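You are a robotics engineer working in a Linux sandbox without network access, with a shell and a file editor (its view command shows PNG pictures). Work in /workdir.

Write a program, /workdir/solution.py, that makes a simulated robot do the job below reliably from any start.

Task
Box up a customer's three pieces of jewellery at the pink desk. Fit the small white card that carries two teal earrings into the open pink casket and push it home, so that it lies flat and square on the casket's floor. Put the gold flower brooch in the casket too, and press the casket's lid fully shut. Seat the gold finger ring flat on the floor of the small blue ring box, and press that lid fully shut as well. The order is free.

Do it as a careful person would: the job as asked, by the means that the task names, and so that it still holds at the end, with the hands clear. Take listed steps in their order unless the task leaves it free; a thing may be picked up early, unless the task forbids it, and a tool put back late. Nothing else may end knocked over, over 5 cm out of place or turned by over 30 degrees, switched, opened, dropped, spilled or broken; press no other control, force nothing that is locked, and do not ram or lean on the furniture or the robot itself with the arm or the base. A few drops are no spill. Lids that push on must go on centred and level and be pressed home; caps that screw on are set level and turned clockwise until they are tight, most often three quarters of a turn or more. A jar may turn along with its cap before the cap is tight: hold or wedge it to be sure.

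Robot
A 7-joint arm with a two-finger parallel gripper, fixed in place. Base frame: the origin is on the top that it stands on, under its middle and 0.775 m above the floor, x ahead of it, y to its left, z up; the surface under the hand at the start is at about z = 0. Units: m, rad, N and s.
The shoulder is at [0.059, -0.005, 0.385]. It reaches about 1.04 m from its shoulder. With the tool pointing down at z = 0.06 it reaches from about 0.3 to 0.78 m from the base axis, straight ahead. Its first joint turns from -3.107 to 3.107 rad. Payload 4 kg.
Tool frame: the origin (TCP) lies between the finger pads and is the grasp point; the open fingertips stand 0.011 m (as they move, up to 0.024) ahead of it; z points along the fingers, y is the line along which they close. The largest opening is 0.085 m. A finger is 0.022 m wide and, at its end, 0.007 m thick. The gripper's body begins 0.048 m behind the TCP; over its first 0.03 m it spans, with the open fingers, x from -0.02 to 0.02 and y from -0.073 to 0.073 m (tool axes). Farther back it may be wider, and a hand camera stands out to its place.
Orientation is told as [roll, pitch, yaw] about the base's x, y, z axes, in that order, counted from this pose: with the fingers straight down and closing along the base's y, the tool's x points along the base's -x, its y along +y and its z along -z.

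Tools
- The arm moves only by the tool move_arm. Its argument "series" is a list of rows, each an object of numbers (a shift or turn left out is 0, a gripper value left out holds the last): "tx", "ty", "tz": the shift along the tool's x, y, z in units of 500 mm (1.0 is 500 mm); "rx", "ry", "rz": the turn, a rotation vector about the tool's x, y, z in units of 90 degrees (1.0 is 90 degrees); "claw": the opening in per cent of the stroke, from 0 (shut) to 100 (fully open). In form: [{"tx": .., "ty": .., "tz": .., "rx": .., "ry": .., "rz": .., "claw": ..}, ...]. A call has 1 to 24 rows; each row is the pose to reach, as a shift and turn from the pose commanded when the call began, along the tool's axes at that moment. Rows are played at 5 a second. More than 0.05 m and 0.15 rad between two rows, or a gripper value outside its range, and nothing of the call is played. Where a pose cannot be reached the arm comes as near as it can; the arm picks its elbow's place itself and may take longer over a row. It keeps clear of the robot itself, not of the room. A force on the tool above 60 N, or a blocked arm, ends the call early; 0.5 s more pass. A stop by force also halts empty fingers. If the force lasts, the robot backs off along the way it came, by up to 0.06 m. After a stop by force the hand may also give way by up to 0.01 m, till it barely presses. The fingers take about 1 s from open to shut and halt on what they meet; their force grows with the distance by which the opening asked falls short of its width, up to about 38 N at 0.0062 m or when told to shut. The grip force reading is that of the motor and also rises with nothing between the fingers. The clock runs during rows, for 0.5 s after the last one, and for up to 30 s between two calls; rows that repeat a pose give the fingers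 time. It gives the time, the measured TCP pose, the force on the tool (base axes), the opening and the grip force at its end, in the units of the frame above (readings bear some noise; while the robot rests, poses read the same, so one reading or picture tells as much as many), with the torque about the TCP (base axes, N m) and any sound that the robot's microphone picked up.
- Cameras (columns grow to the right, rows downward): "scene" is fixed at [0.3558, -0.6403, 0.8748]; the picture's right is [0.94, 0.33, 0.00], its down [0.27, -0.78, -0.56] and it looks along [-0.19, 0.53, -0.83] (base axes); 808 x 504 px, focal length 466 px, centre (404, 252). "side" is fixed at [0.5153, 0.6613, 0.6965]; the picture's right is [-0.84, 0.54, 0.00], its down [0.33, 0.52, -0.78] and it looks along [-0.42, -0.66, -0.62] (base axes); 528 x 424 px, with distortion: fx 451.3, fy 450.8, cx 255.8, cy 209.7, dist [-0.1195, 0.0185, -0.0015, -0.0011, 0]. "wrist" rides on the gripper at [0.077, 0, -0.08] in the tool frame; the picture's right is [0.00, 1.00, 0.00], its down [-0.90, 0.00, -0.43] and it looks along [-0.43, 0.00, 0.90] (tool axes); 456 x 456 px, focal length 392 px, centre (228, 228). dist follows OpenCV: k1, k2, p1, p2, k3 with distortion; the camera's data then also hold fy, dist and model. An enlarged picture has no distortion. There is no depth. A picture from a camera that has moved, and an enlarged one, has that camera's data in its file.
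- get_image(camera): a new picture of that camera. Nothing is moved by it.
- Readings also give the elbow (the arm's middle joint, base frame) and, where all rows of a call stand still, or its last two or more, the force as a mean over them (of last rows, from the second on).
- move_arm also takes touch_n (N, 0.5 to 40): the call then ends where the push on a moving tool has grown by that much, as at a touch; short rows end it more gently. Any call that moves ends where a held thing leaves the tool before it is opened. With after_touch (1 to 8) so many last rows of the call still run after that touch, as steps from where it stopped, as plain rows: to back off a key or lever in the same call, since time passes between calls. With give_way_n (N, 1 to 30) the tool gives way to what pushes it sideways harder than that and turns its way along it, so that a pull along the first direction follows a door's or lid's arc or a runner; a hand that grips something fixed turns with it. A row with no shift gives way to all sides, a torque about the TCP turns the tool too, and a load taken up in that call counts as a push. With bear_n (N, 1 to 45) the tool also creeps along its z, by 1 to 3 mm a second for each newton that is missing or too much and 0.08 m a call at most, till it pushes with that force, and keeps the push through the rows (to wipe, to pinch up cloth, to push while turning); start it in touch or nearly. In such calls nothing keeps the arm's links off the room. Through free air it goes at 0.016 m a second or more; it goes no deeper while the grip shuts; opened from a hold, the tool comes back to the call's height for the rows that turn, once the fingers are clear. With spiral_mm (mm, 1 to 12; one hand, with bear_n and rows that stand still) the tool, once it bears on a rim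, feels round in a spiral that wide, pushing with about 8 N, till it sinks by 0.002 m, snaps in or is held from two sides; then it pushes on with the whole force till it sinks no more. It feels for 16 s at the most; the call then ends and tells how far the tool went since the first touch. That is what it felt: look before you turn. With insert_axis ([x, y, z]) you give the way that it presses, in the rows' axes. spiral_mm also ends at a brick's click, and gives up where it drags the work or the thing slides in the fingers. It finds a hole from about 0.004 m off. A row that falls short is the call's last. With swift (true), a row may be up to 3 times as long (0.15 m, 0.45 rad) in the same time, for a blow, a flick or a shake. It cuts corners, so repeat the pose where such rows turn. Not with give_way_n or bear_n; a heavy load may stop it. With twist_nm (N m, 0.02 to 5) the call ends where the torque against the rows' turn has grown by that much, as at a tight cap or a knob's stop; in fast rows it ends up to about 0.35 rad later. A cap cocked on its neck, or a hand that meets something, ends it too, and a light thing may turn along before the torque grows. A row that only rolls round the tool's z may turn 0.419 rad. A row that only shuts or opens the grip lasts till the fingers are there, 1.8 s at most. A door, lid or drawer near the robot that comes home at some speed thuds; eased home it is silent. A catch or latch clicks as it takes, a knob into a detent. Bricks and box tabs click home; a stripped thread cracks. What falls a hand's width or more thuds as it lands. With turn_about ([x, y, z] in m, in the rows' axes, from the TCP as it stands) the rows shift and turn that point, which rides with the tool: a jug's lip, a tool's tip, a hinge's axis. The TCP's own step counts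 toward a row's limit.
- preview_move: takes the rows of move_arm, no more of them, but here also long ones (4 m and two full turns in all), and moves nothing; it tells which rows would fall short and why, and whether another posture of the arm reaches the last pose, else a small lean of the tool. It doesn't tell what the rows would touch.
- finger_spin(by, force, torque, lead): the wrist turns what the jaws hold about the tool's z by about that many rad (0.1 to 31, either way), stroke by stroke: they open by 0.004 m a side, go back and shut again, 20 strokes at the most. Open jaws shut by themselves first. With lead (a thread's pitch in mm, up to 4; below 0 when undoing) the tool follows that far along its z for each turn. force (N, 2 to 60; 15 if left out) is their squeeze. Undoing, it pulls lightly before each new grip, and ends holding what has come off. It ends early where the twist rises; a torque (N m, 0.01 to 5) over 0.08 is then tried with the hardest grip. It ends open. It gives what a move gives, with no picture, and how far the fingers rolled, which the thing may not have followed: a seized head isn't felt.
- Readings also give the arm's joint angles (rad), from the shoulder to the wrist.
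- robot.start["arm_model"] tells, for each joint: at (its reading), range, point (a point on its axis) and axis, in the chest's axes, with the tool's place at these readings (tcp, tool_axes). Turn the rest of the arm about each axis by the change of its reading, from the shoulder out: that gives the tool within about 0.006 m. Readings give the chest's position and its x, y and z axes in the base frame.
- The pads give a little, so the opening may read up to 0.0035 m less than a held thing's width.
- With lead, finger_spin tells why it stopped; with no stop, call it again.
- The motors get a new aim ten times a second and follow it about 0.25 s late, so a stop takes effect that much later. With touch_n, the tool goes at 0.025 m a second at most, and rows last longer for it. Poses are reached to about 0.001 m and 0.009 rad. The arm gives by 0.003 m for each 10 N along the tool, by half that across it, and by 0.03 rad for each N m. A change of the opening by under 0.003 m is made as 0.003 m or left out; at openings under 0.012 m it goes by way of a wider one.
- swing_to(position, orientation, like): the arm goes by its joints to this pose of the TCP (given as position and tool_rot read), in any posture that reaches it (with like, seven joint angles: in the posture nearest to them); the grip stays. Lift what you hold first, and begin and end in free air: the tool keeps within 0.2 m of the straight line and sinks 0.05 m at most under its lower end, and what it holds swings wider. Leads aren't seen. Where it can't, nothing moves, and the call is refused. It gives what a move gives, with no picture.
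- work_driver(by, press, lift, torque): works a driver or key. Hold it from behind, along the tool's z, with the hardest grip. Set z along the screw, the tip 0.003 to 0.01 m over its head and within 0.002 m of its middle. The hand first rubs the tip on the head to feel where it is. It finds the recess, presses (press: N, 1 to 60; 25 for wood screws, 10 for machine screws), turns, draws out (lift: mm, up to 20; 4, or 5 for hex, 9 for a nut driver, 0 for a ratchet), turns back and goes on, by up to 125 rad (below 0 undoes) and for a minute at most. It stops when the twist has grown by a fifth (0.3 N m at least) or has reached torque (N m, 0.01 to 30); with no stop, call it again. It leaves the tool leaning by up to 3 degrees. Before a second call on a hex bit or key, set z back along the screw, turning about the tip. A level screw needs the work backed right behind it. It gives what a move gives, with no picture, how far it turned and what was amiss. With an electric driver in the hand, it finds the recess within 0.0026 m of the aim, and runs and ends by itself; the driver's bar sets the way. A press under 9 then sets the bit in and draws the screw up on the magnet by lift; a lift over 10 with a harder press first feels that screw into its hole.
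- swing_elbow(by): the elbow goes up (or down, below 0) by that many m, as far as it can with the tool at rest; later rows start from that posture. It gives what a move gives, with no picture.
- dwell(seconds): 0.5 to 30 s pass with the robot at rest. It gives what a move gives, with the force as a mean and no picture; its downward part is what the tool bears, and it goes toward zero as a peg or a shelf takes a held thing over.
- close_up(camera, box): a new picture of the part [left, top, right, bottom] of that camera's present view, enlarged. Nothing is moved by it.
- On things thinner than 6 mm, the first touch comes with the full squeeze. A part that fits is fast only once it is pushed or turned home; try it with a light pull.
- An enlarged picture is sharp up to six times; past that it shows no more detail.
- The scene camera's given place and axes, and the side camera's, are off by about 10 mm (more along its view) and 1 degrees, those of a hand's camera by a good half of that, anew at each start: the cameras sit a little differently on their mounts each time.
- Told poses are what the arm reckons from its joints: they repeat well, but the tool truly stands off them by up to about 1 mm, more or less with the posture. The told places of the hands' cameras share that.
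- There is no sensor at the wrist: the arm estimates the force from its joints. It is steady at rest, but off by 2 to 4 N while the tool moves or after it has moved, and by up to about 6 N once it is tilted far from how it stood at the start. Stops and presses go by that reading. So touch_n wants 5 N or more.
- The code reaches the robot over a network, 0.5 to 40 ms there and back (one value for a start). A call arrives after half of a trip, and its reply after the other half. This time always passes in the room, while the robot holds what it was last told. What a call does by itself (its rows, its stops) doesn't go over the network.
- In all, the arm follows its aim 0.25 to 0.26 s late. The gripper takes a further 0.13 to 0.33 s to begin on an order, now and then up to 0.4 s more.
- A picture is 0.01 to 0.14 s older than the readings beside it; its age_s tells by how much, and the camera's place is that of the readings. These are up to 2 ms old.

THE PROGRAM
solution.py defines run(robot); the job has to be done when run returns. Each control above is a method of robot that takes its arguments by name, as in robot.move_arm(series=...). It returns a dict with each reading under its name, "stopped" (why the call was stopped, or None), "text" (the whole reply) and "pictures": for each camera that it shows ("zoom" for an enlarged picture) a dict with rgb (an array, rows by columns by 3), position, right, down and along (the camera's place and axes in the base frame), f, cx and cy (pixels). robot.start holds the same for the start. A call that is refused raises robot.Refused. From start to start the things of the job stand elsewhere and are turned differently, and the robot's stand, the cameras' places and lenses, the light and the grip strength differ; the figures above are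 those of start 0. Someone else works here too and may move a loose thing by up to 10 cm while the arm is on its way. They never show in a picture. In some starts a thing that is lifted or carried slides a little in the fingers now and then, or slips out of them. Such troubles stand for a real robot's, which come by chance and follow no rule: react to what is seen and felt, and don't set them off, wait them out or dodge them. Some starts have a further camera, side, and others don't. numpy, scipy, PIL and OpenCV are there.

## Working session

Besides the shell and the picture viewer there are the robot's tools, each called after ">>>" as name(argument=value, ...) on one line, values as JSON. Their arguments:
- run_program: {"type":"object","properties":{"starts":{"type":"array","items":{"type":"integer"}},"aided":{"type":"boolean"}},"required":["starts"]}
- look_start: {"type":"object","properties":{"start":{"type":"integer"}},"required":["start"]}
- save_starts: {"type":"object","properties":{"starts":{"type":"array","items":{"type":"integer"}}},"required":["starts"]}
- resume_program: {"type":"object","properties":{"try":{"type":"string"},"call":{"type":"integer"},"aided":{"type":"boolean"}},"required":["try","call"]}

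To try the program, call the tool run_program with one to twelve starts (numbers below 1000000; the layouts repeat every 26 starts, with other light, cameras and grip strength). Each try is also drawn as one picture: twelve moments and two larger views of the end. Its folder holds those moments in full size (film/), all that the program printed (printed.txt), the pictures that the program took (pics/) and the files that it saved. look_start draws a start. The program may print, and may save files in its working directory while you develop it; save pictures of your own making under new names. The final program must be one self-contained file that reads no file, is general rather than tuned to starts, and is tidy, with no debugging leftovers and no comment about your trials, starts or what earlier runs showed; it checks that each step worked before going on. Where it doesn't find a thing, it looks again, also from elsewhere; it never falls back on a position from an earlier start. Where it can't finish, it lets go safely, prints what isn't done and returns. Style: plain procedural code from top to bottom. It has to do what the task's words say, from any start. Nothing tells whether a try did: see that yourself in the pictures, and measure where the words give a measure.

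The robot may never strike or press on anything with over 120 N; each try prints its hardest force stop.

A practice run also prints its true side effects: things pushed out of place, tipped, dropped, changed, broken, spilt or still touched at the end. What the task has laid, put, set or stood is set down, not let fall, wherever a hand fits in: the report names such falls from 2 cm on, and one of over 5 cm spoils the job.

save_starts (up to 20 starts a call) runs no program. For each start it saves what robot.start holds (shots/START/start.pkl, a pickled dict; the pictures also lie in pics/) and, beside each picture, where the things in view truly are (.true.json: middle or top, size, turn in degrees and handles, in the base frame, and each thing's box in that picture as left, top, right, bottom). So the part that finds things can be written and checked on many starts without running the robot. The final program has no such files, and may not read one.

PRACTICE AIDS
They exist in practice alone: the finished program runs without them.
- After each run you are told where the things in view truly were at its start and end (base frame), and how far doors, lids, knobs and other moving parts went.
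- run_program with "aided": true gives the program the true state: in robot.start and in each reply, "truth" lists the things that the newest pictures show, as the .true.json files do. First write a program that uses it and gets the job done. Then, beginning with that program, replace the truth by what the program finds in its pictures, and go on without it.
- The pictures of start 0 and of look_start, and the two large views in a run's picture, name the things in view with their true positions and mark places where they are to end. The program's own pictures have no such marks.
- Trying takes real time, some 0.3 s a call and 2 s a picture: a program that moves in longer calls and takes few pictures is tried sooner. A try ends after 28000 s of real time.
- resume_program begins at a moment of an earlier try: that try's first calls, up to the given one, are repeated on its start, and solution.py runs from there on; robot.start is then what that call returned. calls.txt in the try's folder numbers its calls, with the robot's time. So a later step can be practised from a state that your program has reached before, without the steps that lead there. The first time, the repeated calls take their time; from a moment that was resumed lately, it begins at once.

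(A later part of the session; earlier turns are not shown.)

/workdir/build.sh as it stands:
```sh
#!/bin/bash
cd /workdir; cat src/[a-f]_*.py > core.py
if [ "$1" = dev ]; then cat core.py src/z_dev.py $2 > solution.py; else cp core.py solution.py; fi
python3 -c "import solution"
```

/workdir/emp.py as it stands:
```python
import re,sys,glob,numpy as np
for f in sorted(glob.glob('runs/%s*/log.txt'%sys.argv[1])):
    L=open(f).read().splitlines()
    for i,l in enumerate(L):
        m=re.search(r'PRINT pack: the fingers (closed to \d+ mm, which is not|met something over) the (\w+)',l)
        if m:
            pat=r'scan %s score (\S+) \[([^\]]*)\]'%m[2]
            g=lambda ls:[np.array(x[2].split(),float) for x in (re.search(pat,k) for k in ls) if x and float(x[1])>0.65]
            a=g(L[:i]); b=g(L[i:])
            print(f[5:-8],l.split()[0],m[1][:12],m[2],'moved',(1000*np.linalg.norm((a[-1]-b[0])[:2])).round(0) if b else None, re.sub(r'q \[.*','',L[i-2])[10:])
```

>>> run_program(starts=[109,129,106,107,105,104,108,110], aided=true)

```text
start 109: the program ran to its end; ended at 303 s after 207 calls; force stops 0; side effects: none; picture: runs/024_start109/film.png
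truly, at the start (base frame, m): drop earring card middle [0.226, -0.248, 0.005], turned -135.0 degrees; pink trinket casket top [0.283, -0.099, 0.024], turned -45.0 degrees; flower brooch middle [0.238, 0.109, 0.005], turned 36.0 degrees; pink trinket casket lid middle [0.327, -0.055, 0.078], turned to 100.0 degrees (shut 0.0, open 100.0); finger ring middle [0.446, -0.231, 0.003], turned -58.0 degrees; blue ring box top [0.403, -0.191, 0.012], turned -135.0 degrees; blue ring box lid middle [0.431, -0.219, 0.043], turned to 100.0 degrees (shut 0.0, open 100.0); church picture tile middle [0.431, -0.384, 0.14], turned -133.0 degrees; cash register four key middle [0.5, -0.433, 0.142], slid to -0.0 (shut 0.0, open 0.003); cash register seven key middle [0.529, -0.403, 0.155], slid to -0.0 (shut 0.0, open 0.003); cash register one key middle [0.47, -0.463, 0.129], slid to -0.0 (shut 0.0, open 0.003); owl picture tile middle [0.509, -0.306, 0.14], turned -138.0 degrees; cash register five key middle [0.529, -0.462, 0.142], slid to -0.0 (shut 0.0, open 0.003); cash register eight key middle [0.559, -0.433, 0.155], slid to -0.0 (shut 0.0, open 0.003); cash register two key middle [0.499, -0.492, 0.129], slid to -0.0 (shut 0.0, open 0.003); lace box lid middle [0.492, -0.306, 0.082], turned -133.0 degrees
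truly, at the end (base frame, m): drop earring card middle [0.291, -0.109, 0.029], turned 135.0 degrees; pink trinket casket top [0.283, -0.099, 0.024], turned -45.0 degrees; flower brooch middle [0.258, -0.075, 0.029], turned -67.0 degrees; pink trinket casket lid middle [0.283, -0.099, 0.057], turned to -0.0 degrees (shut 0.0, open 100.0); finger ring middle [0.382, -0.169, 0.015], turned 165.0 degrees; blue ring box top [0.381, -0.168, 0.012], turned -135.0 degrees; blue ring box lid middle [0.38, -0.168, 0.033], turned to -0.0 degrees (shut 0.0, open 100.0); trinket casket middle [0.283, -0.099, 0.02], turned -45.0 degrees; card terminal ok key middle [0.389, -0.031, 0.02], slid to -0.0 (shut 0.0, open 0.003); ring box middle [0.381, -0.168, 0.01], turned -135.0 degrees; card terminal middle [0.442, -0.046, 0.021], turned -127.0 degrees; marker cap middle [0.497, 0.114, 0.164], turned -135.0 degrees; owl picture tile middle [0.509, -0.306, 0.14], turned -138.0 degrees; size marker middle [0.411, 0.05, 0.009], turned -85.0 degrees; hand gel cap middle [0.569, -0.111, 0.097], turned -135.0 degrees; church picture tile middle [0.431, -0.384, 0.14], turned -133.0 degrees
truly, parts that move: pink trinket casket lid turns from 0 (shut) to 100 (open) degrees: 100 at the start, -0 to 100 on the way, -0 at the end; blue ring box lid turns from 0 (shut) to 100 (open) degrees: 100 at the start, -0 to 100 on the way, -0 at the end; cash register four key slides from 0 (shut) to 3 (open) mm: -0 at the start, -0 to -0 on the way, -0 at the end; cash register seven key slides from 0 (shut) to 3 (open) mm: -0 at the start, -0 to -0 on the way, -0 at the end; cash register one key slides from 0 (shut) to 3 (open) mm: -0 at the start, -0 to -0 on the way, -0 at the end; cash register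 five key slides from 0 (shut) to 3 (open) mm: -0 at the start, -0 to -0 on the way, -0 at the end; cash register eight key slides from 0 (shut) to 3 (open) mm: -0 at the start, -0 to -0 on the way, -0 at the end; cash register two key slides from 0 (shut) to 3 (open) mm: -0 at the start, -0 to -0 on the way, -0 at the end
[207] All three pieces are packed and both lids are shut.

start 129: the program ran to its end; ended at 316 s after 219 calls; force stops 0; side effects: none; picture: runs/024_start129/film.png
truly, at the start (base frame, m): drop earring card middle [0.265, -0.237, 0.005], turned 113.0 degrees; pink trinket casket top [0.283, -0.099, 0.024], turned -45.0 degrees; flower brooch middle [0.293, 0.243, 0.005], turned -130.0 degrees; pink trinket casket lid middle [0.327, -0.055, 0.078], turned to 100.0 degrees (shut 0.0, open 100.0); finger ring middle [0.417, -0.264, 0.003], turned 176.0 degrees; blue ring box top [0.403, -0.191, 0.012], turned -135.0 degrees; blue ring box lid middle [0.431, -0.219, 0.043], turned to 100.0 degrees (shut 0.0, open 100.0); owl picture tile middle [0.509, -0.306, 0.14], turned -138.0 degrees; church picture tile middle [0.431, -0.384, 0.14], turned -133.0 degrees; cash register seven key middle [0.53, -0.403, 0.155], slid to -0.0 (shut 0.0, open 0.003); rose picture tile middle [0.586, -0.229, 0.14], turned -127.0 degrees; lace box lid middle [0.492, -0.306, 0.082], turned -133.0 degrees; cash register four key middle [0.5, -0.433, 0.142], slid to -0.0 (shut 0.0, open 0.003); cash register eight key middle [0.559, -0.433, 0.155], slid to -0.0 (shut 0.0, open 0.003); cash register one key middle [0.47, -0.463, 0.129], slid to -0.0 (shut 0.0, open 0.003); cash register five key middle [0.529, -0.462, 0.142], slid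 to -0.0 (shut 0.0, open 0.003)
truly, at the end (base frame, m): drop earring card middle [0.291, -0.108, 0.029], turned 134.0 degrees; pink trinket casket top [0.283, -0.099, 0.024], turned -45.0 degrees; flower brooch middle [0.258, -0.074, 0.029], turned 164.0 degrees; pink trinket casket lid middle [0.283, -0.099, 0.057], turned to -0.0 degrees (shut 0.0, open 100.0); finger ring middle [0.382, -0.169, 0.015], turned -171.0 degrees; blue ring box top [0.38, -0.167, 0.012], turned -135.0 degrees; blue ring box lid middle [0.38, -0.167, 0.033], turned to -0.0 degrees (shut 0.0, open 100.0); trinket casket middle [0.283, -0.099, 0.02], turned -45.0 degrees; card terminal ok key middle [0.389, -0.031, 0.02], slid to -0.0 (shut 0.0, open 0.003); ring box middle [0.38, -0.167, 0.01], turned -135.0 degrees; card terminal middle [0.442, -0.046, 0.021], turned -127.0 degrees; marker cap middle [0.497, 0.114, 0.164], turned -135.0 degrees; size marker middle [0.411, 0.05, 0.009], turned -85.0 degrees; owl picture tile middle [0.509, -0.306, 0.14], turned -138.0 degrees; hand gel cap middle [0.569, -0.11, 0.097], turned -135.0 degrees; size marker middle [0.455, 0.026, 0.009], turned -115.0 degrees
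truly, parts that move: pink trinket casket lid turns from 0 (shut) to 100 (open) degrees: 100 at the start, -0 to 100 on the way, -0 at the end; blue ring box lid turns from 0 (shut) to 100 (open) degrees: 100 at the start, -0 to 100 on the way, -0 at the end; cash register seven key slides from 0 (shut) to 3 (open) mm: -0 at the start, -0 to -0 on the way, -0 at the end; cash register four key slides from 0 (shut) to 3 (open) mm: -0 at the start, -0 to -0 on the way, -0 at the end; cash register eight key slides from 0 (shut) to 3 (open) mm: -0 at the start, -0 to -0 on the way, -0 at the end; cash register one key slides from 0 (shut) to 3 (open) mm: -0 at the start, -0 to -0 on the way, -0 at the end; cash register five key slides from 0 (shut) to 3 (open) mm: -0 at the start, -0 to -0 on the way, -0 at the end; card terminal ok key slides from 0 (shut) to 3 (open) mm: -0 at the start, -0 to -0 on the way, -0 at the end
[120] pack: the fingers closed to 0 mm, which is not the brooch
[219] All three pieces are packed and both lids are shut.

start 106: the program ran to its end; ended at 255 s after 169 calls; force stops 0; side effects: none; picture: runs/024_start106/film.png
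truly, at the start (base frame, m): drop earring card middle [0.229, -0.235, 0.005], turned 21.0 degrees; pink trinket casket top [0.283, -0.099, 0.024], turned -45.0 degrees; flower brooch middle [0.332, 0.0, 0.005], turned 57.0 degrees; pink trinket casket lid middle [0.327, -0.055, 0.078], turned to 100.0 degrees (shut 0.0, open 100.0); finger ring middle [0.34, -0.339, 0.003], turned -164.0 degrees; blue ring box top [0.403, -0.191, 0.012], turned -135.0 degrees; blue ring box lid middle [0.431, -0.219, 0.043], turned to 100.0 degrees (shut 0.0, open 100.0); owl picture tile middle [0.509, -0.306, 0.14], turned -138.0 degrees; rose picture tile middle [0.586, -0.229, 0.14], turned -127.0 degrees; church picture tile middle [0.431, -0.384, 0.14], turned -133.0 degrees; hand gel cap middle [0.569, -0.11, 0.097], turned -135.0 degrees; lace box lid middle [0.492, -0.306, 0.082], turned -133.0 degrees; cash register seven key middle [0.53, -0.403, 0.155], slid to -0.0 (shut 0.0, open 0.003); wire bead necklace middle [0.667, -0.097, 0.163], turned -115.0 degrees; wire bead necklace middle [0.676, -0.077, 0.172], turned -115.0 degrees; cash register four key middle [0.5, -0.433, 0.142], slid to -0.0 (shut 0.0, open 0.003)
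truly, at the end (base frame, m): drop earring card middle [0.291, -0.108, 0.029], turned -46.0 degrees; pink trinket casket top [0.283, -0.099, 0.024], turned -45.0 degrees; flower brooch middle [0.257, -0.076, 0.029], turned -158.0 degrees; pink trinket casket lid middle [0.283, -0.099, 0.057], turned to -0.0 degrees (shut 0.0, open 100.0); finger ring middle [0.404, -0.19, 0.015], turned -121.0 degrees; blue ring box top [0.404, -0.19, 0.012], turned -135.0 degrees; blue ring box lid middle [0.404, -0.19, 0.033], turned to -0.0 degrees (shut 0.0, open 100.0); trinket casket middle [0.283, -0.099, 0.02], turned -45.0 degrees; card terminal ok key middle [0.389, -0.031, 0.02], slid to -0.0 (shut 0.0, open 0.003); ring box middle [0.404, -0.19, 0.01], turned -135.0 degrees; card terminal middle [0.442, -0.046, 0.021], turned -127.0 degrees; marker cap middle [0.497, 0.114, 0.164], turned -135.0 degrees; owl picture tile middle [0.509, -0.306, 0.14], turned -138.0 degrees; size marker middle [0.411, 0.05, 0.009], turned -85.0 degrees; hand gel cap middle [0.569, -0.11, 0.097], turned -135.0 degrees; size marker middle [0.455, 0.026, 0.009], turned -115.0 degrees
truly, parts that move: pink trinket casket lid turns from 0 (shut) to 100 (open) degrees: 100 at the start, -0 to 100 on the way, -0 at the end; blue ring box lid turns from 0 (shut) to 100 (open) degrees: 100 at the start, -0 to 100 on the way, -0 at the end; cash register seven key slides from 0 (shut) to 3 (open) mm: -0 at the start, -0 to -0 on the way, -0 at the end; cash register four key slides from 0 (shut) to 3 (open) mm: -0 at the start, -0 to -0 on the way, -0 at the end; card terminal ok key slides from 0 (shut) to 3 (open) mm: -0 at the start, -0 to -0 on the way, -0 at the end; cash register eight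 key slides from 0 (shut) to 3 (open) mm: -0 at the start, -0 to -0 on the way, -0 at the end; cash register one key slides from 0 (shut) to 3 (open) mm: -0 at the start, -0 to -0 on the way, -0 at the end; cash register two key slides from 0 (shut) to 3 (open) mm: -0 at the start, -0 to -0 on the way, -0 at the end
[169] All three pieces are packed and both lids are shut.

start 107: the program ran to its end; ended at 289 s after 190 calls; force stops 0; side effects: none; picture: runs/024_start107/film.png
truly, at the start (base frame, m): drop earring card middle [0.359, -0.484, 0.005], turned 120.0 degrees; pink trinket casket top [0.283, -0.099, 0.024], turned -45.0 degrees; flower brooch middle [0.354, 0.028, 0.005], turned 19.0 degrees; pink trinket casket lid middle [0.327, -0.055, 0.078], turned to 100.0 degrees (shut 0.0, open 100.0); finger ring middle [0.311, -0.332, 0.003], turned 135.0 degrees; blue ring box top [0.403, -0.191, 0.012], turned -135.0 degrees; blue ring box lid middle [0.431, -0.219, 0.043], turned to 100.0 degrees (shut 0.0, open 100.0); rose picture tile middle [0.586, -0.229, 0.14], turned -127.0 degrees; wire bead necklace middle [0.667, -0.097, 0.163], turned -115.0 degrees; hand gel cap middle [0.569, -0.11, 0.097], turned -135.0 degrees; wire bead necklace middle [0.676, -0.077, 0.172], turned -115.0 degrees; owl picture tile middle [0.509, -0.306, 0.14], turned -138.0 degrees; wire bead necklace middle [0.643, -0.03, 0.163], turned 155.0 degrees; wire bead necklace middle [0.7, -0.026, 0.181], turned 65.0 degrees; wire bead necklace middle [0.733, -0.073, 0.172], turned -25.0 degrees; wire bead necklace middle [0.709, -0.006, 0.181], turned 65.0 degrees
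truly, at the end (base frame, m): drop earring card middle [0.291, -0.109, 0.029], turned 135.0 degrees; pink trinket casket top [0.283, -0.099, 0.024], turned -45.0 degrees; flower brooch middle [0.261, -0.075, 0.029], turned -112.0 degrees; pink trinket casket lid middle [0.283, -0.099, 0.057], turned to -0.0 degrees (shut 0.0, open 100.0); finger ring middle [0.403, -0.189, 0.015], turned 165.0 degrees; blue ring box top [0.404, -0.191, 0.012], turned -135.0 degrees; blue ring box lid middle [0.404, -0.19, 0.033], turned to -0.0 degrees (shut 0.0, open 100.0); trinket casket middle [0.283, -0.099, 0.02], turned -45.0 degrees; card terminal ok key middle [0.389, -0.031, 0.02], slid to -0.0 (shut 0.0, open 0.003); ring box middle [0.404, -0.191, 0.01], turned -135.0 degrees; card terminal middle [0.442, -0.046, 0.021], turned -127.0 degrees; marker cap middle [0.497, 0.114, 0.164], turned -135.0 degrees; owl picture tile middle [0.509, -0.306, 0.14], turned -138.0 degrees; size marker middle [0.411, 0.05, 0.009], turned -85.0 degrees; hand gel cap middle [0.569, -0.11, 0.097], turned -135.0 degrees; size marker middle [0.455, 0.026, 0.009], turned -115.0 degrees
truly, parts that move: pink trinket casket lid turns from 0 (shut) to 100 (open) degrees: 100 at the start, -0 to 100 on the way, -0 at the end; blue ring box lid turns from 0 (shut) to 100 (open) degrees: 100 at the start, -0 to 100 on the way, -0 at the end; card terminal ok key slides from 0 (shut) to 3 (open) mm: -0 at the start, -0 to -0 on the way, -0 at the end; cash register seven key slides from 0 (shut) to 3 (open) mm: -0 at the start, -0 to -0 on the way, -0 at the end; cash register four key slides from 0 (shut) to 3 (open) mm: -0 at the start, -0 to -0 on the way, -0 at the end; cash register eight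 key slides from 0 (shut) to 3 (open) mm: -0 at the start, -0 to -0 on the way, -0 at the end; cash register one key slides from 0 (shut) to 3 (open) mm: -0 at the start, -0 to -0 on the way, -0 at the end; cash register two key slides from 0 (shut) to 3 (open) mm: -0 at the start, -0 to -0 on the way, -0 at the end
[190] All three pieces are packed and both lids are shut.

start 105: the program ran to its end; ended at 253 s after 170 calls; force stops 0; side effects: none; picture: runs/024_start105/film.png
truly, at the start (base frame, m): drop earring card middle [-0.051, -0.179, 0.005], turned 20.0 degrees; pink trinket casket top [0.13, -0.27, 0.024], turned -90.0 degrees; flower brooch middle [0.285, -0.185, 0.005], turned -177.0 degrees; pink trinket casket lid middle [0.193, -0.27, 0.078], turned to 100.0 degrees (shut 0.0, open 100.0); finger ring middle [0.023, -0.313, 0.003], turned 166.0 degrees; blue ring box top [0.15, -0.42, 0.012], turned 180.0 degrees; blue ring box lid middle [0.15, -0.46, 0.043], turned to 100.0 degrees (shut 0.0, open 100.0); rose picture tile middle [0.253, -0.576, 0.14], turned -172.0 degrees; hand gel cap middle [0.324, -0.48, 0.097], turned 180.0 degrees; wire bead necklace middle [0.403, -0.54, 0.163], turned -160.0 degrees; wire bead necklace middle [0.433, -0.476, 0.163], turned 110.0 degrees; wire bead necklace middle [0.423, -0.533, 0.172], turned -160.0 degrees; owl picture tile middle [0.143, -0.576, 0.14], turned 177.0 degrees; wire bead necklace middle [0.476, -0.514, 0.181], turned 20.0 degrees; hand gel bottle middle [0.324, -0.48, 0.05], turned 180.0 degrees; marker cap middle [0.432, -0.271, 0.164], turned 180.0 degrees
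truly, at the end (base frame, m): drop earring card middle [0.128, -0.282, 0.029], turned -90.0 degrees; pink trinket casket top [0.13, -0.27, 0.024], turned -90.0 degrees; flower brooch middle [0.134, -0.235, 0.029], turned 112.0 degrees; pink trinket casket lid middle [0.13, -0.27, 0.057], turned to -0.0 degrees (shut 0.0, open 100.0); finger ring middle [0.15, -0.419, 0.015], turned 179.0 degrees; blue ring box top [0.15, -0.421, 0.012], turned 180.0 degrees; blue ring box lid middle [0.15, -0.42, 0.033], turned to -0.0 degrees (shut 0.0, open 100.0); trinket casket middle [0.13, -0.27, 0.02], turned -90.0 degrees; card terminal ok key middle [0.253, -0.297, 0.02], slid to -0.0 (shut 0.0, open 0.003); ring box middle [0.15, -0.421, 0.01], turned 180.0 degrees; card terminal middle [0.28, -0.345, 0.021], turned -172.0 degrees; marker cap middle [0.432, -0.271, 0.164], turned 180.0 degrees; owl picture tile middle [0.143, -0.576, 0.14], turned 177.0 degrees; size marker middle [0.326, -0.256, 0.009], turned -130.0 degrees; hand gel cap middle [0.324, -0.48, 0.097], turned 180.0 degrees; church picture tile middle [0.033, -0.576, 0.14], turned -178.0 degrees
truly, parts that move: pink trinket casket lid turns from 0 (shut) to 100 (open) degrees: 100 at the start, -0 to 100 on the way, -0 at the end; blue ring box lid turns from 0 (shut) to 100 (open) degrees: 100 at the start, -0 to 100 on the way, -0 at the end; card terminal ok key slides from 0 (shut) to 3 (open) mm: -0 at the start, -0 to -0 on the way, -0 at the end; cash register seven key slides from 0 (shut) to 3 (open) mm: -0 at the start, -0 to -0 on the way, -0 at the end; cash register four key slides from 0 (shut) to 3 (open) mm: -0 at the start, -0 to -0 on the way, -0 at the end; cash register one key slides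 from 0 (shut) to 3 (open) mm: -0 at the start, -0 to -0 on the way, -0 at the end; pink desk middle drawer slides from 0 (shut) to 220 (open) mm: 0 at the start, 0 to 0 on the way, 0 at the end; pink desk upper left drawer slides from 0 (shut) to 220 (open) mm: 0 at the start, 0 to 0 on the way, 0 at the end
[170] All three pieces are packed and both lids are shut.

start 104: the program ran to its end; ended at 277 s after 182 calls; force stops 0; side effects: none; picture: runs/024_start104/film.png
truly, at the start (base frame, m): drop earring card middle [0.207, -0.37, 0.005], turned 5.0 degrees; pink trinket casket top [0.283, -0.099, 0.024], turned -45.0 degrees; flower brooch middle [0.211, 0.271, 0.005], turned 106.0 degrees; pink trinket casket lid middle [0.327, -0.055, 0.078], turned to 100.0 degrees (shut 0.0, open 100.0); finger ring middle [0.306, -0.464, 0.003], turned -99.0 degrees; blue ring box top [0.403, -0.191, 0.012], turned -135.0 degrees; blue ring box lid middle [0.431, -0.219, 0.043], turned to 100.0 degrees (shut 0.0, open 100.0); marker cap middle [0.497, 0.114, 0.164], turned -135.0 degrees; pompom pen middle [0.508, 0.153, 0.103], turned -135.0 degrees; wire bead necklace middle [0.643, -0.03, 0.163], turned 155.0 degrees; marker pen middle [0.497, 0.114, 0.087], turned -135.0 degrees; pencil middle [0.527, 0.124, 0.079], turned -135.0 degrees; wire bead necklace middle [0.7, -0.026, 0.181], turned 65.0 degrees; wire bead necklace middle [0.676, -0.077, 0.172], turned -115.0 degrees; wire bead necklace middle [0.709, -0.006, 0.181], turned 65.0 degrees; hand gel cap middle [0.569, -0.11, 0.097], turned -135.0 degrees
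truly, at the end (base frame, m): drop earring card middle [0.292, -0.107, 0.029], turned -45.0 degrees; pink trinket casket top [0.283, -0.099, 0.024], turned -45.0 degrees; flower brooch middle [0.259, -0.077, 0.029], turned 23.0 degrees; pink trinket casket lid middle [0.283, -0.099, 0.057], turned to -0.0 degrees (shut 0.0, open 100.0); finger ring middle [0.401, -0.191, 0.015], turned -75.0 degrees; blue ring box top [0.402, -0.191, 0.012], turned -135.0 degrees; blue ring box lid middle [0.402, -0.191, 0.033], turned to -0.0 degrees (shut 0.0, open 100.0); trinket casket middle [0.283, -0.099, 0.02], turned -45.0 degrees; card terminal ok key middle [0.389, -0.031, 0.02], slid to -0.0 (shut 0.0, open 0.003); ring box middle [0.402, -0.191, 0.01], turned -135.0 degrees; card terminal middle [0.442, -0.046, 0.021], turned -127.0 degrees; marker cap middle [0.497, 0.114, 0.164], turned -135.0 degrees; owl picture tile middle [0.509, -0.306, 0.14], turned -138.0 degrees; size marker middle [0.411, 0.05, 0.009], turned -85.0 degrees; hand gel cap middle [0.569, -0.11, 0.097], turned -135.0 degrees; size marker middle [0.455, 0.026, 0.009], turned -115.0 degrees
truly, parts that move: pink trinket casket lid turns from 0 (shut) to 100 (open) degrees: 100 at the start, -0 to 100 on the way, -0 at the end; blue ring box lid turns from 0 (shut) to 100 (open) degrees: 100 at the start, -0 to 100 on the way, -0 at the end; card terminal ok key slides from 0 (shut) to 3 (open) mm: -0 at the start, -0 to -0 on the way, -0 at the end; cash register seven key slides from 0 (shut) to 3 (open) mm: -0 at the start, -0 to -0 on the way, -0 at the end; cash register four key slides from 0 (shut) to 3 (open) mm: -0 at the start, -0 to -0 on the way, -0 at the end; cash register eight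 key slides from 0 (shut) to 3 (open) mm: -0 at the start, -0 to -0 on the way, -0 at the end; cash register one key slides from 0 (shut) to 3 (open) mm: -0 at the start, -0 to -0 on the way, -0 at the end; cash register two key slides from 0 (shut) to 3 (open) mm: -0 at the start, -0 to -0 on the way, -0 at the end
[182] All three pieces are packed and both lids are shut.

start 108: the program ran to its end; ended at 301 s after 208 calls; force stops 0; side effects: none; picture: runs/024_start108/film.png
truly, at the start (base frame, m): drop earring card middle [-0.002, -0.328, 0.005], turned -108.0 degrees; pink trinket casket top [0.13, -0.27, 0.024], turned -90.0 degrees; flower brooch middle [0.172, 0.052, 0.005], turned 118.0 degrees; pink trinket casket lid middle [0.193, -0.27, 0.078], turned to 100.0 degrees (shut 0.0, open 100.0); finger ring middle [0.077, -0.391, 0.003], turned 172.0 degrees; blue ring box top [0.15, -0.42, 0.012], turned 180.0 degrees; blue ring box lid middle [0.15, -0.46, 0.043], turned to 100.0 degrees (shut 0.0, open 100.0); church picture tile middle [0.033, -0.576, 0.14], turned -178.0 degrees; cash register one key middle [0.005, -0.66, 0.129], slid to -0.0 (shut 0.0, open 0.003); cash register four key middle [0.047, -0.66, 0.142], slid to -0.0 (shut 0.0, open 0.003); cash register two key middle [0.005, -0.701, 0.129], slid to -0.0 (shut 0.0, open 0.003); cash register seven key middle [0.089, -0.66, 0.155], slid to -0.0 (shut 0.0, open 0.003); owl picture tile middle [0.143, -0.576, 0.14], turned 177.0 degrees; cash register five key middle [0.047, -0.701, 0.142], slid to -0.0 (shut 0.0, open 0.003); cash register three key middle [0.005, -0.743, 0.129], slid to -0.0 (shut 0.0, open 0.003); cash register eight key middle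 [0.089, -0.701, 0.155], slid to -0.0 (shut 0.0, open 0.003)
truly, at the end (base frame, m): drop earring card middle [0.129, -0.279, 0.029], turned -90.0 degrees; pink trinket casket top [0.13, -0.269, 0.024], turned -90.0 degrees; flower brooch middle [0.132, -0.233, 0.029], turned -68.0 degrees; pink trinket casket lid middle [0.13, -0.269, 0.057], turned to -0.0 degrees (shut 0.0, open 100.0); finger ring middle [0.151, -0.422, 0.015], turned 143.0 degrees; blue ring box top [0.15, -0.42, 0.012], turned 180.0 degrees; blue ring box lid middle [0.15, -0.42, 0.033], turned to -0.0 degrees (shut 0.0, open 100.0); trinket casket middle [0.13, -0.269, 0.02], turned -90.0 degrees; card terminal ok key middle [0.253, -0.297, 0.02], slid to -0.0 (shut 0.0, open 0.003); ring box middle [0.15, -0.42, 0.01], turned 180.0 degrees; card terminal middle [0.28, -0.345, 0.021], turned -172.0 degrees; marker cap middle [0.432, -0.271, 0.164], turned 180.0 degrees; size marker middle [0.326, -0.256, 0.009], turned -130.0 degrees; owl picture tile middle [0.143, -0.576, 0.14], turned 177.0 degrees; hand gel cap middle [0.324, -0.48, 0.097], turned 180.0 degrees; size marker middle [0.34, -0.303, 0.009], turned -160.0 degrees
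truly, parts that move: pink trinket casket lid turns from 0 (shut) to 100 (open) degrees: 100 at the start, -0 to 100 on the way, -0 at the end; blue ring box lid turns from 0 (shut) to 100 (open) degrees: 100 at the start, -0 to 100 on the way, -0 at the end; cash register one key slides from 0 (shut) to 3 (open) mm: -0 at the start, -0 to -0 on the way, -0 at the end; cash register four key slides from 0 (shut) to 3 (open) mm: -0 at the start, -0 to -0 on the way, -0 at the end; cash register two key slides from 0 (shut) to 3 (open) mm: -0 at the start, -0 to -0 on the way, -0 at the end; cash register seven key slides from 0 (shut) to 3 (open) mm: -0 at the start, -0 to -0 on the way, -0 at the end; cash register five key slides from 0 (shut) to 3 (open) mm: -0 at the start, -0 to -0 on the way, -0 at the end; cash register three key slides from 0 (shut) to 3 (open) mm: -0 at the start, -0 to -0 on the way, -0 at the end
[65] pack: the fingers closed to 0 mm, which is not the ring
[208] All three pieces are packed and both lids are shut.

start 110: the program ran to its end; ended at 255 s after 180 calls; force stops 0; side effects: none; picture: runs/024_start110/film.png
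truly, at the start (base frame, m): drop earring card middle [0.021, -0.197, 0.005], turned 95.0 degrees; pink trinket casket top [0.13, -0.27, 0.024], turned -90.0 degrees; flower brooch middle [0.186, -0.157, 0.005], turned 92.0 degrees; pink trinket casket lid middle [0.193, -0.27, 0.078], turned to 100.0 degrees (shut 0.0, open 100.0); finger ring middle [0.03, -0.253, 0.003], turned 24.0 degrees; blue ring box top [0.15, -0.42, 0.012], turned 180.0 degrees; blue ring box lid middle [0.15, -0.46, 0.043], turned to 100.0 degrees (shut 0.0, open 100.0); church picture tile middle [0.033, -0.576, 0.14], turned -178.0 degrees; owl picture tile middle [0.143, -0.576, 0.14], turned 177.0 degrees; cash register four key middle [0.047, -0.66, 0.142], slid to -0.0 (shut 0.0, open 0.003); cash register seven key middle [0.089, -0.66, 0.155], slid to -0.0 (shut 0.0, open 0.003); cash register one key middle [0.005, -0.66, 0.129], slid to -0.0 (shut 0.0, open 0.003); cash register five key middle [0.047, -0.701, 0.142], slid to -0.0 (shut 0.0, open 0.003); cash register eight key middle [0.089, -0.701, 0.155], slid to -0.0 (shut 0.0, open 0.003); lace box lid middle [0.132, -0.564, 0.082], turned -178.0 degrees; cash register two key middle [0.005, -0.701, 0.129], slid to -0.0 (shut 0.0, open 0.003)
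truly, at the end (base frame, m): drop earring card middle [0.129, -0.282, 0.029], turned 89.0 degrees; pink trinket casket top [0.13, -0.27, 0.024], turned -90.0 degrees; flower brooch middle [0.135, -0.234, 0.029], turned -110.0 degrees; pink trinket casket lid middle [0.13, -0.27, 0.057], turned to -0.0 degrees (shut 0.0, open 100.0); finger ring middle [0.152, -0.422, 0.015], turned -59.0 degrees; blue ring box top [0.151, -0.421, 0.012], turned 180.0 degrees; blue ring box lid middle [0.151, -0.42, 0.033], turned to -0.0 degrees (shut 0.0, open 100.0); trinket casket middle [0.13, -0.27, 0.02], turned -90.0 degrees; card terminal ok key middle [0.253, -0.297, 0.02], slid to -0.0 (shut 0.0, open 0.003); ring box middle [0.151, -0.421, 0.01], turned 180.0 degrees; card terminal middle [0.28, -0.345, 0.021], turned -172.0 degrees; marker cap middle [0.432, -0.271, 0.164], turned 180.0 degrees; owl picture tile middle [0.143, -0.576, 0.14], turned 177.0 degrees; size marker middle [0.326, -0.256, 0.009], turned -130.0 degrees; hand gel cap middle [0.324, -0.48, 0.097], turned 180.0 degrees; size marker middle [0.34, -0.303, 0.009], turned -160.0 degrees
truly, parts that move: pink trinket casket lid turns from 0 (shut) to 100 (open) degrees: 100 at the start, -0 to 100 on the way, -0 at the end; blue ring box lid turns from 0 (shut) to 100 (open) degrees: 100 at the start, -0 to 100 on the way, -0 at the end; cash register four key slides from 0 (shut) to 3 (open) mm: -0 at the start, -0 to -0 on the way, -0 at the end; cash register seven key slides from 0 (shut) to 3 (open) mm: -0 at the start, -0 to -0 on the way, -0 at the end; cash register one key slides from 0 (shut) to 3 (open) mm: -0 at the start, -0 to -0 on the way, -0 at the end; cash register five key slides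 from 0 (shut) to 3 (open) mm: -0 at the start, -0 to -0 on the way, -0 at the end; cash register eight key slides from 0 (shut) to 3 (open) mm: -0 at the start, -0 to -0 on the way, -0 at the end; cash register two key slides from 0 (shut) to 3 (open) mm: -0 at the start, -0 to -0 on the way, -0 at the end
[180] All three pieces are packed and both lids are shut.
```

View /workdir/runs/024_start109/film.png

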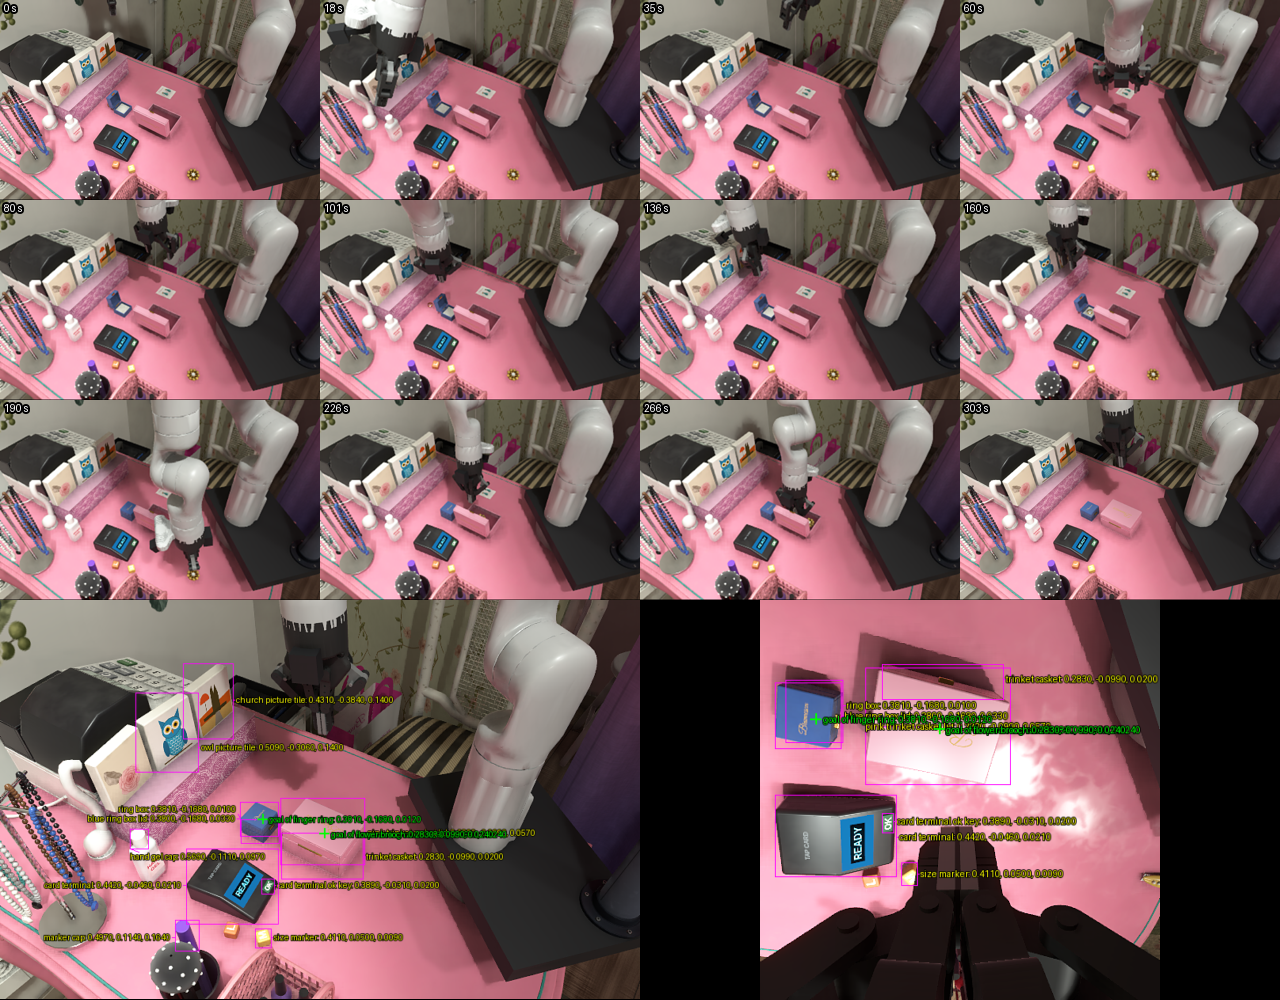

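```bash
cd /workdir; python3 emp.py 024; ./build.sh; wc solution.py; grep -n "open(\|pickle\|truth" solution.py
```

```text
024_start108 65 closed to 0  ring moved 64.0     move 1  [ 0.0761 -0.3911  0.0266] w 0.0 F [-1.2  0.7  0. ] 
024_start129 120 closed to 0  brooch moved 67.0     move 1  [0.2932 0.244  0.025 ] w 0.0 F [ 0.8 -0.1 -2.5] 
 1363  8156 63945 solution.py
```

>>> run_program(starts=[111,112,113,114,115,116,117,118,119,120,121,122])

```text
start 111: the program ran to its end; ended at 300 s after 173 calls; force stops 0; side effects: none; picture: runs/025_start111/film.png
truly, at the start (base frame, m): drop earring card middle [0.023, -0.336, 0.005], turned -94.0 degrees; pink trinket casket top [0.13, -0.27, 0.024], turned -90.0 degrees; flower brooch middle [0.214, 0.046, 0.005], turned 0.0 degrees; pink trinket casket lid middle [0.193, -0.27, 0.078], turned to 100.0 degrees (shut 0.0, open 100.0); finger ring middle [0.037, -0.259, 0.003], turned 18.0 degrees; blue ring box top [0.15, -0.42, 0.012], turned 180.0 degrees; blue ring box lid middle [0.15, -0.46, 0.043], turned to 100.0 degrees (shut 0.0, open 100.0); marker cap middle [0.432, -0.271, 0.164], turned -180.0 degrees; pompom pen middle [0.467, -0.251, 0.103], turned -180.0 degrees; pencil middle [0.46, -0.285, 0.079], turned -180.0 degrees; marker pen middle [0.432, -0.271, 0.087], turned -180.0 degrees; pen pot middle [0.452, -0.263, 0.055], turned -180.0 degrees; wire bead necklace middle [0.497, -0.506, 0.181], turned 20.0 degrees; wire bead necklace middle [0.433, -0.476, 0.163], turned 110.0 degrees; wire bead necklace middle [0.476, -0.513, 0.181], turned 20.0 degrees; nail varnish middle [0.488, -0.181, 0.04], turned -178.0 degrees
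truly, at the end (base frame, m): drop earring card middle [0.128, -0.282, 0.029], turned -90.0 degrees; pink trinket casket top [0.13, -0.27, 0.024], turned -90.0 degrees; flower brooch middle [0.134, -0.234, 0.029], turned -158.0 degrees; pink trinket casket lid middle [0.13, -0.27, 0.057], turned to -0.0 degrees (shut 0.0, open 100.0); finger ring middle [0.149, -0.422, 0.015], turned -47.0 degrees; blue ring box top [0.149, -0.421, 0.012], turned 180.0 degrees; blue ring box lid middle [0.149, -0.421, 0.033], turned to -0.0 degrees (shut 0.0, open 100.0); trinket casket middle [0.13, -0.27, 0.02], turned -90.0 degrees; card terminal ok key middle [0.253, -0.297, 0.02], slid to -0.0 (shut 0.0, open 0.003); ring box middle [0.149, -0.421, 0.01], turned 180.0 degrees; card terminal middle [0.28, -0.345, 0.021], turned -172.0 degrees; marker cap middle [0.432, -0.271, 0.164], turned -180.0 degrees; size marker middle [0.326, -0.256, 0.009], turned -130.0 degrees; owl picture tile middle [0.143, -0.576, 0.14], turned 177.0 degrees; hand gel cap middle [0.324, -0.48, 0.097], turned 180.0 degrees; size marker middle [0.34, -0.303, 0.009], turned -160.0 degrees
truly, parts that move: pink trinket casket lid turns from 0 (shut) to 100 (open) degrees: 100 at the start, -0 to 100 on the way, -0 at the end; blue ring box lid turns from 0 (shut) to 100 (open) degrees: 100 at the start, -0 to 100 on the way, -0 at the end; card terminal ok key slides from 0 (shut) to 3 (open) mm: -0 at the start, -0 to -0 on the way, -0 at the end; cash register seven key slides from 0 (shut) to 3 (open) mm: -0 at the start, -0 to -0 on the way, -0 at the end; cash register four key slides from 0 (shut) to 3 (open) mm: -0 at the start, -0 to -0 on the way, -0 at the end; cash register one key slides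 from 0 (shut) to 3 (open) mm: -0 at the start, -0 to -0 on the way, -0 at the end; cash register eight key slides from 0 (shut) to 3 (open) mm: -0 at the start, -0 to -0 on the way, -0 at the end; cash register five key slides from 0 (shut) to 3 (open) mm: -0 at the start, -0 to -0 on the way, -0 at the end
All three pieces are packed and both lids are shut.

start 112: the program ran to its end; ended at 296 s after 178 calls; force stops 0; side effects: none; picture: runs/025_start112/film.png
truly, at the start (base frame, m): drop earring card middle [0.306, -0.458, 0.005], turned 167.0 degrees; pink trinket casket top [0.283, -0.099, 0.024], turned -45.0 degrees; flower brooch middle [0.229, 0.034, 0.005], turned -40.0 degrees; pink trinket casket lid middle [0.327, -0.055, 0.078], turned to 100.0 degrees (shut 0.0, open 100.0); finger ring middle [0.221, -0.221, 0.003], turned -56.0 degrees; blue ring box top [0.403, -0.191, 0.012], turned -135.0 degrees; blue ring box lid middle [0.431, -0.219, 0.043], turned to 100.0 degrees (shut 0.0, open 100.0); church picture tile middle [0.431, -0.384, 0.14], turned -133.0 degrees; cash register one key middle [0.47, -0.463, 0.129], slid to -0.0 (shut 0.0, open 0.003); cash register four key middle [0.5, -0.433, 0.142], slid to -0.0 (shut 0.0, open 0.003); cash register seven key middle [0.53, -0.403, 0.155], slid to -0.0 (shut 0.0, open 0.003); cash register two key middle [0.5, -0.492, 0.129], slid to -0.0 (shut 0.0, open 0.003); owl picture tile middle [0.509, -0.306, 0.14], turned -138.0 degrees; cash register five key middle [0.529, -0.462, 0.142], slid to -0.0 (shut 0.0, open 0.003); cash register eight key middle [0.559, -0.433, 0.155], slid to -0.0 (shut 0.0, open 0.003); cash register three key middle [0.529,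 -0.521, 0.129], slid to -0.0 (shut 0.0, open 0.003)
truly, at the end (base frame, m): drop earring card middle [0.291, -0.107, 0.029], turned 135.0 degrees; pink trinket casket top [0.283, -0.099, 0.024], turned -45.0 degrees; flower brooch middle [0.258, -0.076, 0.029], turned 152.0 degrees; pink trinket casket lid middle [0.283, -0.099, 0.057], turned to -0.0 degrees (shut 0.0, open 100.0); finger ring middle [0.403, -0.189, 0.015], turned 20.0 degrees; blue ring box top [0.403, -0.191, 0.012], turned -135.0 degrees; blue ring box lid middle [0.403, -0.19, 0.033], turned to -0.0 degrees (shut 0.0, open 100.0); trinket casket middle [0.283, -0.099, 0.02], turned -45.0 degrees; card terminal ok key middle [0.389, -0.031, 0.02], slid to -0.0 (shut 0.0, open 0.003); ring box middle [0.403, -0.191, 0.01], turned -135.0 degrees; card terminal middle [0.442, -0.046, 0.021], turned -127.0 degrees; marker cap middle [0.497, 0.114, 0.164], turned -135.0 degrees; size marker middle [0.411, 0.05, 0.009], turned -85.0 degrees; owl picture tile middle [0.509, -0.306, 0.14], turned -138.0 degrees; hand gel cap middle [0.569, -0.11, 0.097], turned -135.0 degrees; size marker middle [0.455, 0.026, 0.009], turned -115.0 degrees
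truly, parts that move: pink trinket casket lid turns from 0 (shut) to 100 (open) degrees: 100 at the start, -0 to 100 on the way, -0 at the end; blue ring box lid turns from 0 (shut) to 100 (open) degrees: 100 at the start, -0 to 100 on the way, -0 at the end; cash register one key slides from 0 (shut) to 3 (open) mm: -0 at the start, -0 to -0 on the way, -0 at the end; cash register four key slides from 0 (shut) to 3 (open) mm: -0 at the start, -0 to -0 on the way, -0 at the end; cash register seven key slides from 0 (shut) to 3 (open) mm: -0 at the start, -0 to -0 on the way, -0 at the end; cash register two key slides from 0 (shut) to 3 (open) mm: -0 at the start, -0 to -0 on the way, -0 at the end; cash register five key slides from 0 (shut) to 3 (open) mm: -0 at the start, -0 to -0 on the way, -0 at the end; cash register eight key slides from 0 (shut) to 3 (open) mm: -0 at the start, -0 to -0 on the way, -0 at the end
All three pieces are packed and both lids are shut.

start 113: the program ran to its end; ended at 312 s after 178 calls; force stops 0; side effects: none; picture: runs/025_start113/film.png
truly, at the start (base frame, m): drop earring card middle [0.149, -0.3, 0.005], turned -163.0 degrees; pink trinket casket top [0.283, -0.099, 0.024], turned -45.0 degrees; flower brooch middle [0.356, 0.088, 0.005], turned -61.0 degrees; pink trinket casket lid middle [0.327, -0.055, 0.078], turned to 100.0 degrees (shut 0.0, open 100.0); finger ring middle [0.335, -0.467, 0.003], turned 56.0 degrees; blue ring box top [0.403, -0.191, 0.012], turned -135.0 degrees; blue ring box lid middle [0.431, -0.219, 0.043], turned to 100.0 degrees (shut 0.0, open 100.0); hand gel cap middle [0.569, -0.11, 0.097], turned -135.0 degrees; wire bead necklace middle [0.643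, -0.03, 0.163], turned 155.0 degrees; wire bead necklace middle [0.667, -0.097, 0.163], turned -115.0 degrees; wire bead necklace middle [0.676, -0.077, 0.172], turned -115.0 degrees; rose picture tile middle [0.586, -0.229, 0.14], turned -127.0 degrees; wire bead necklace middle [0.7, -0.026, 0.181], turned 65.0 degrees; hand gel bottle middle [0.569, -0.11, 0.05], turned -135.0 degrees; wire bead necklace middle [0.709, -0.006, 0.181], turned 65.0 degrees; wire bead necklace middle [0.733, -0.073, 0.172], turned -25.0 degrees
truly, at the end (base frame, m): drop earring card middle [0.291, -0.108, 0.029], turned 135.0 degrees; pink trinket casket top [0.283, -0.099, 0.024], turned -45.0 degrees; flower brooch middle [0.262, -0.071, 0.029], turned -111.0 degrees; pink trinket casket lid middle [0.283, -0.099, 0.057], turned to -0.0 degrees (shut 0.0, open 100.0); finger ring middle [0.406, -0.191, 0.015], turned 22.0 degrees; blue ring box top [0.404, -0.19, 0.012], turned -135.0 degrees; blue ring box lid middle [0.404, -0.19, 0.033], turned to -0.0 degrees (shut 0.0, open 100.0); trinket casket middle [0.283, -0.099, 0.02], turned -45.0 degrees; card terminal ok key middle [0.389, -0.031, 0.02], slid to -0.0 (shut 0.0, open 0.003); ring box middle [0.404, -0.19, 0.01], turned -135.0 degrees; card terminal middle [0.442, -0.046, 0.021], turned -127.0 degrees; marker cap middle [0.497, 0.114, 0.164], turned -135.0 degrees; owl picture tile middle [0.509, -0.306, 0.14], turned -138.0 degrees; size marker middle [0.411, 0.05, 0.009], turned -85.0 degrees; hand gel cap middle [0.569, -0.11, 0.097], turned -135.0 degrees; size marker middle [0.455, 0.026, 0.009], turned -115.0 degrees
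truly, parts that move: pink trinket casket lid turns from 0 (shut) to 100 (open) degrees: 100 at the start, -0 to 100 on the way, -0 at the end; blue ring box lid turns from 0 (shut) to 100 (open) degrees: 100 at the start, -0 to 100 on the way, -0 at the end; card terminal ok key slides from 0 (shut) to 3 (open) mm: -0 at the start, -0 to -0 on the way, -0 at the end; cash register seven key slides from 0 (shut) to 3 (open) mm: -0 at the start, -0 to -0 on the way, -0 at the end; cash register four key slides from 0 (shut) to 3 (open) mm: -0 at the start, -0 to -0 on the way, -0 at the end; cash register eight key slides from 0 (shut) to 3 (open) mm: -0 at the start, -0 to -0 on the way, -0 at the end; cash register one key slides from 0 (shut) to 3 (open) mm: -0 at the start, -0 to -0 on the way, -0 at the end; cash register two key slides from 0 (shut) to 3 (open) mm: -0 at the start, -0 to -0 on the way, -0 at the end
All three pieces are packed and both lids are shut.

start 114: the program ran to its end; ended at 443 s after 262 calls; force stops 1, the hardest at 67 N; side effects: none; picture: runs/025_start114/film.png
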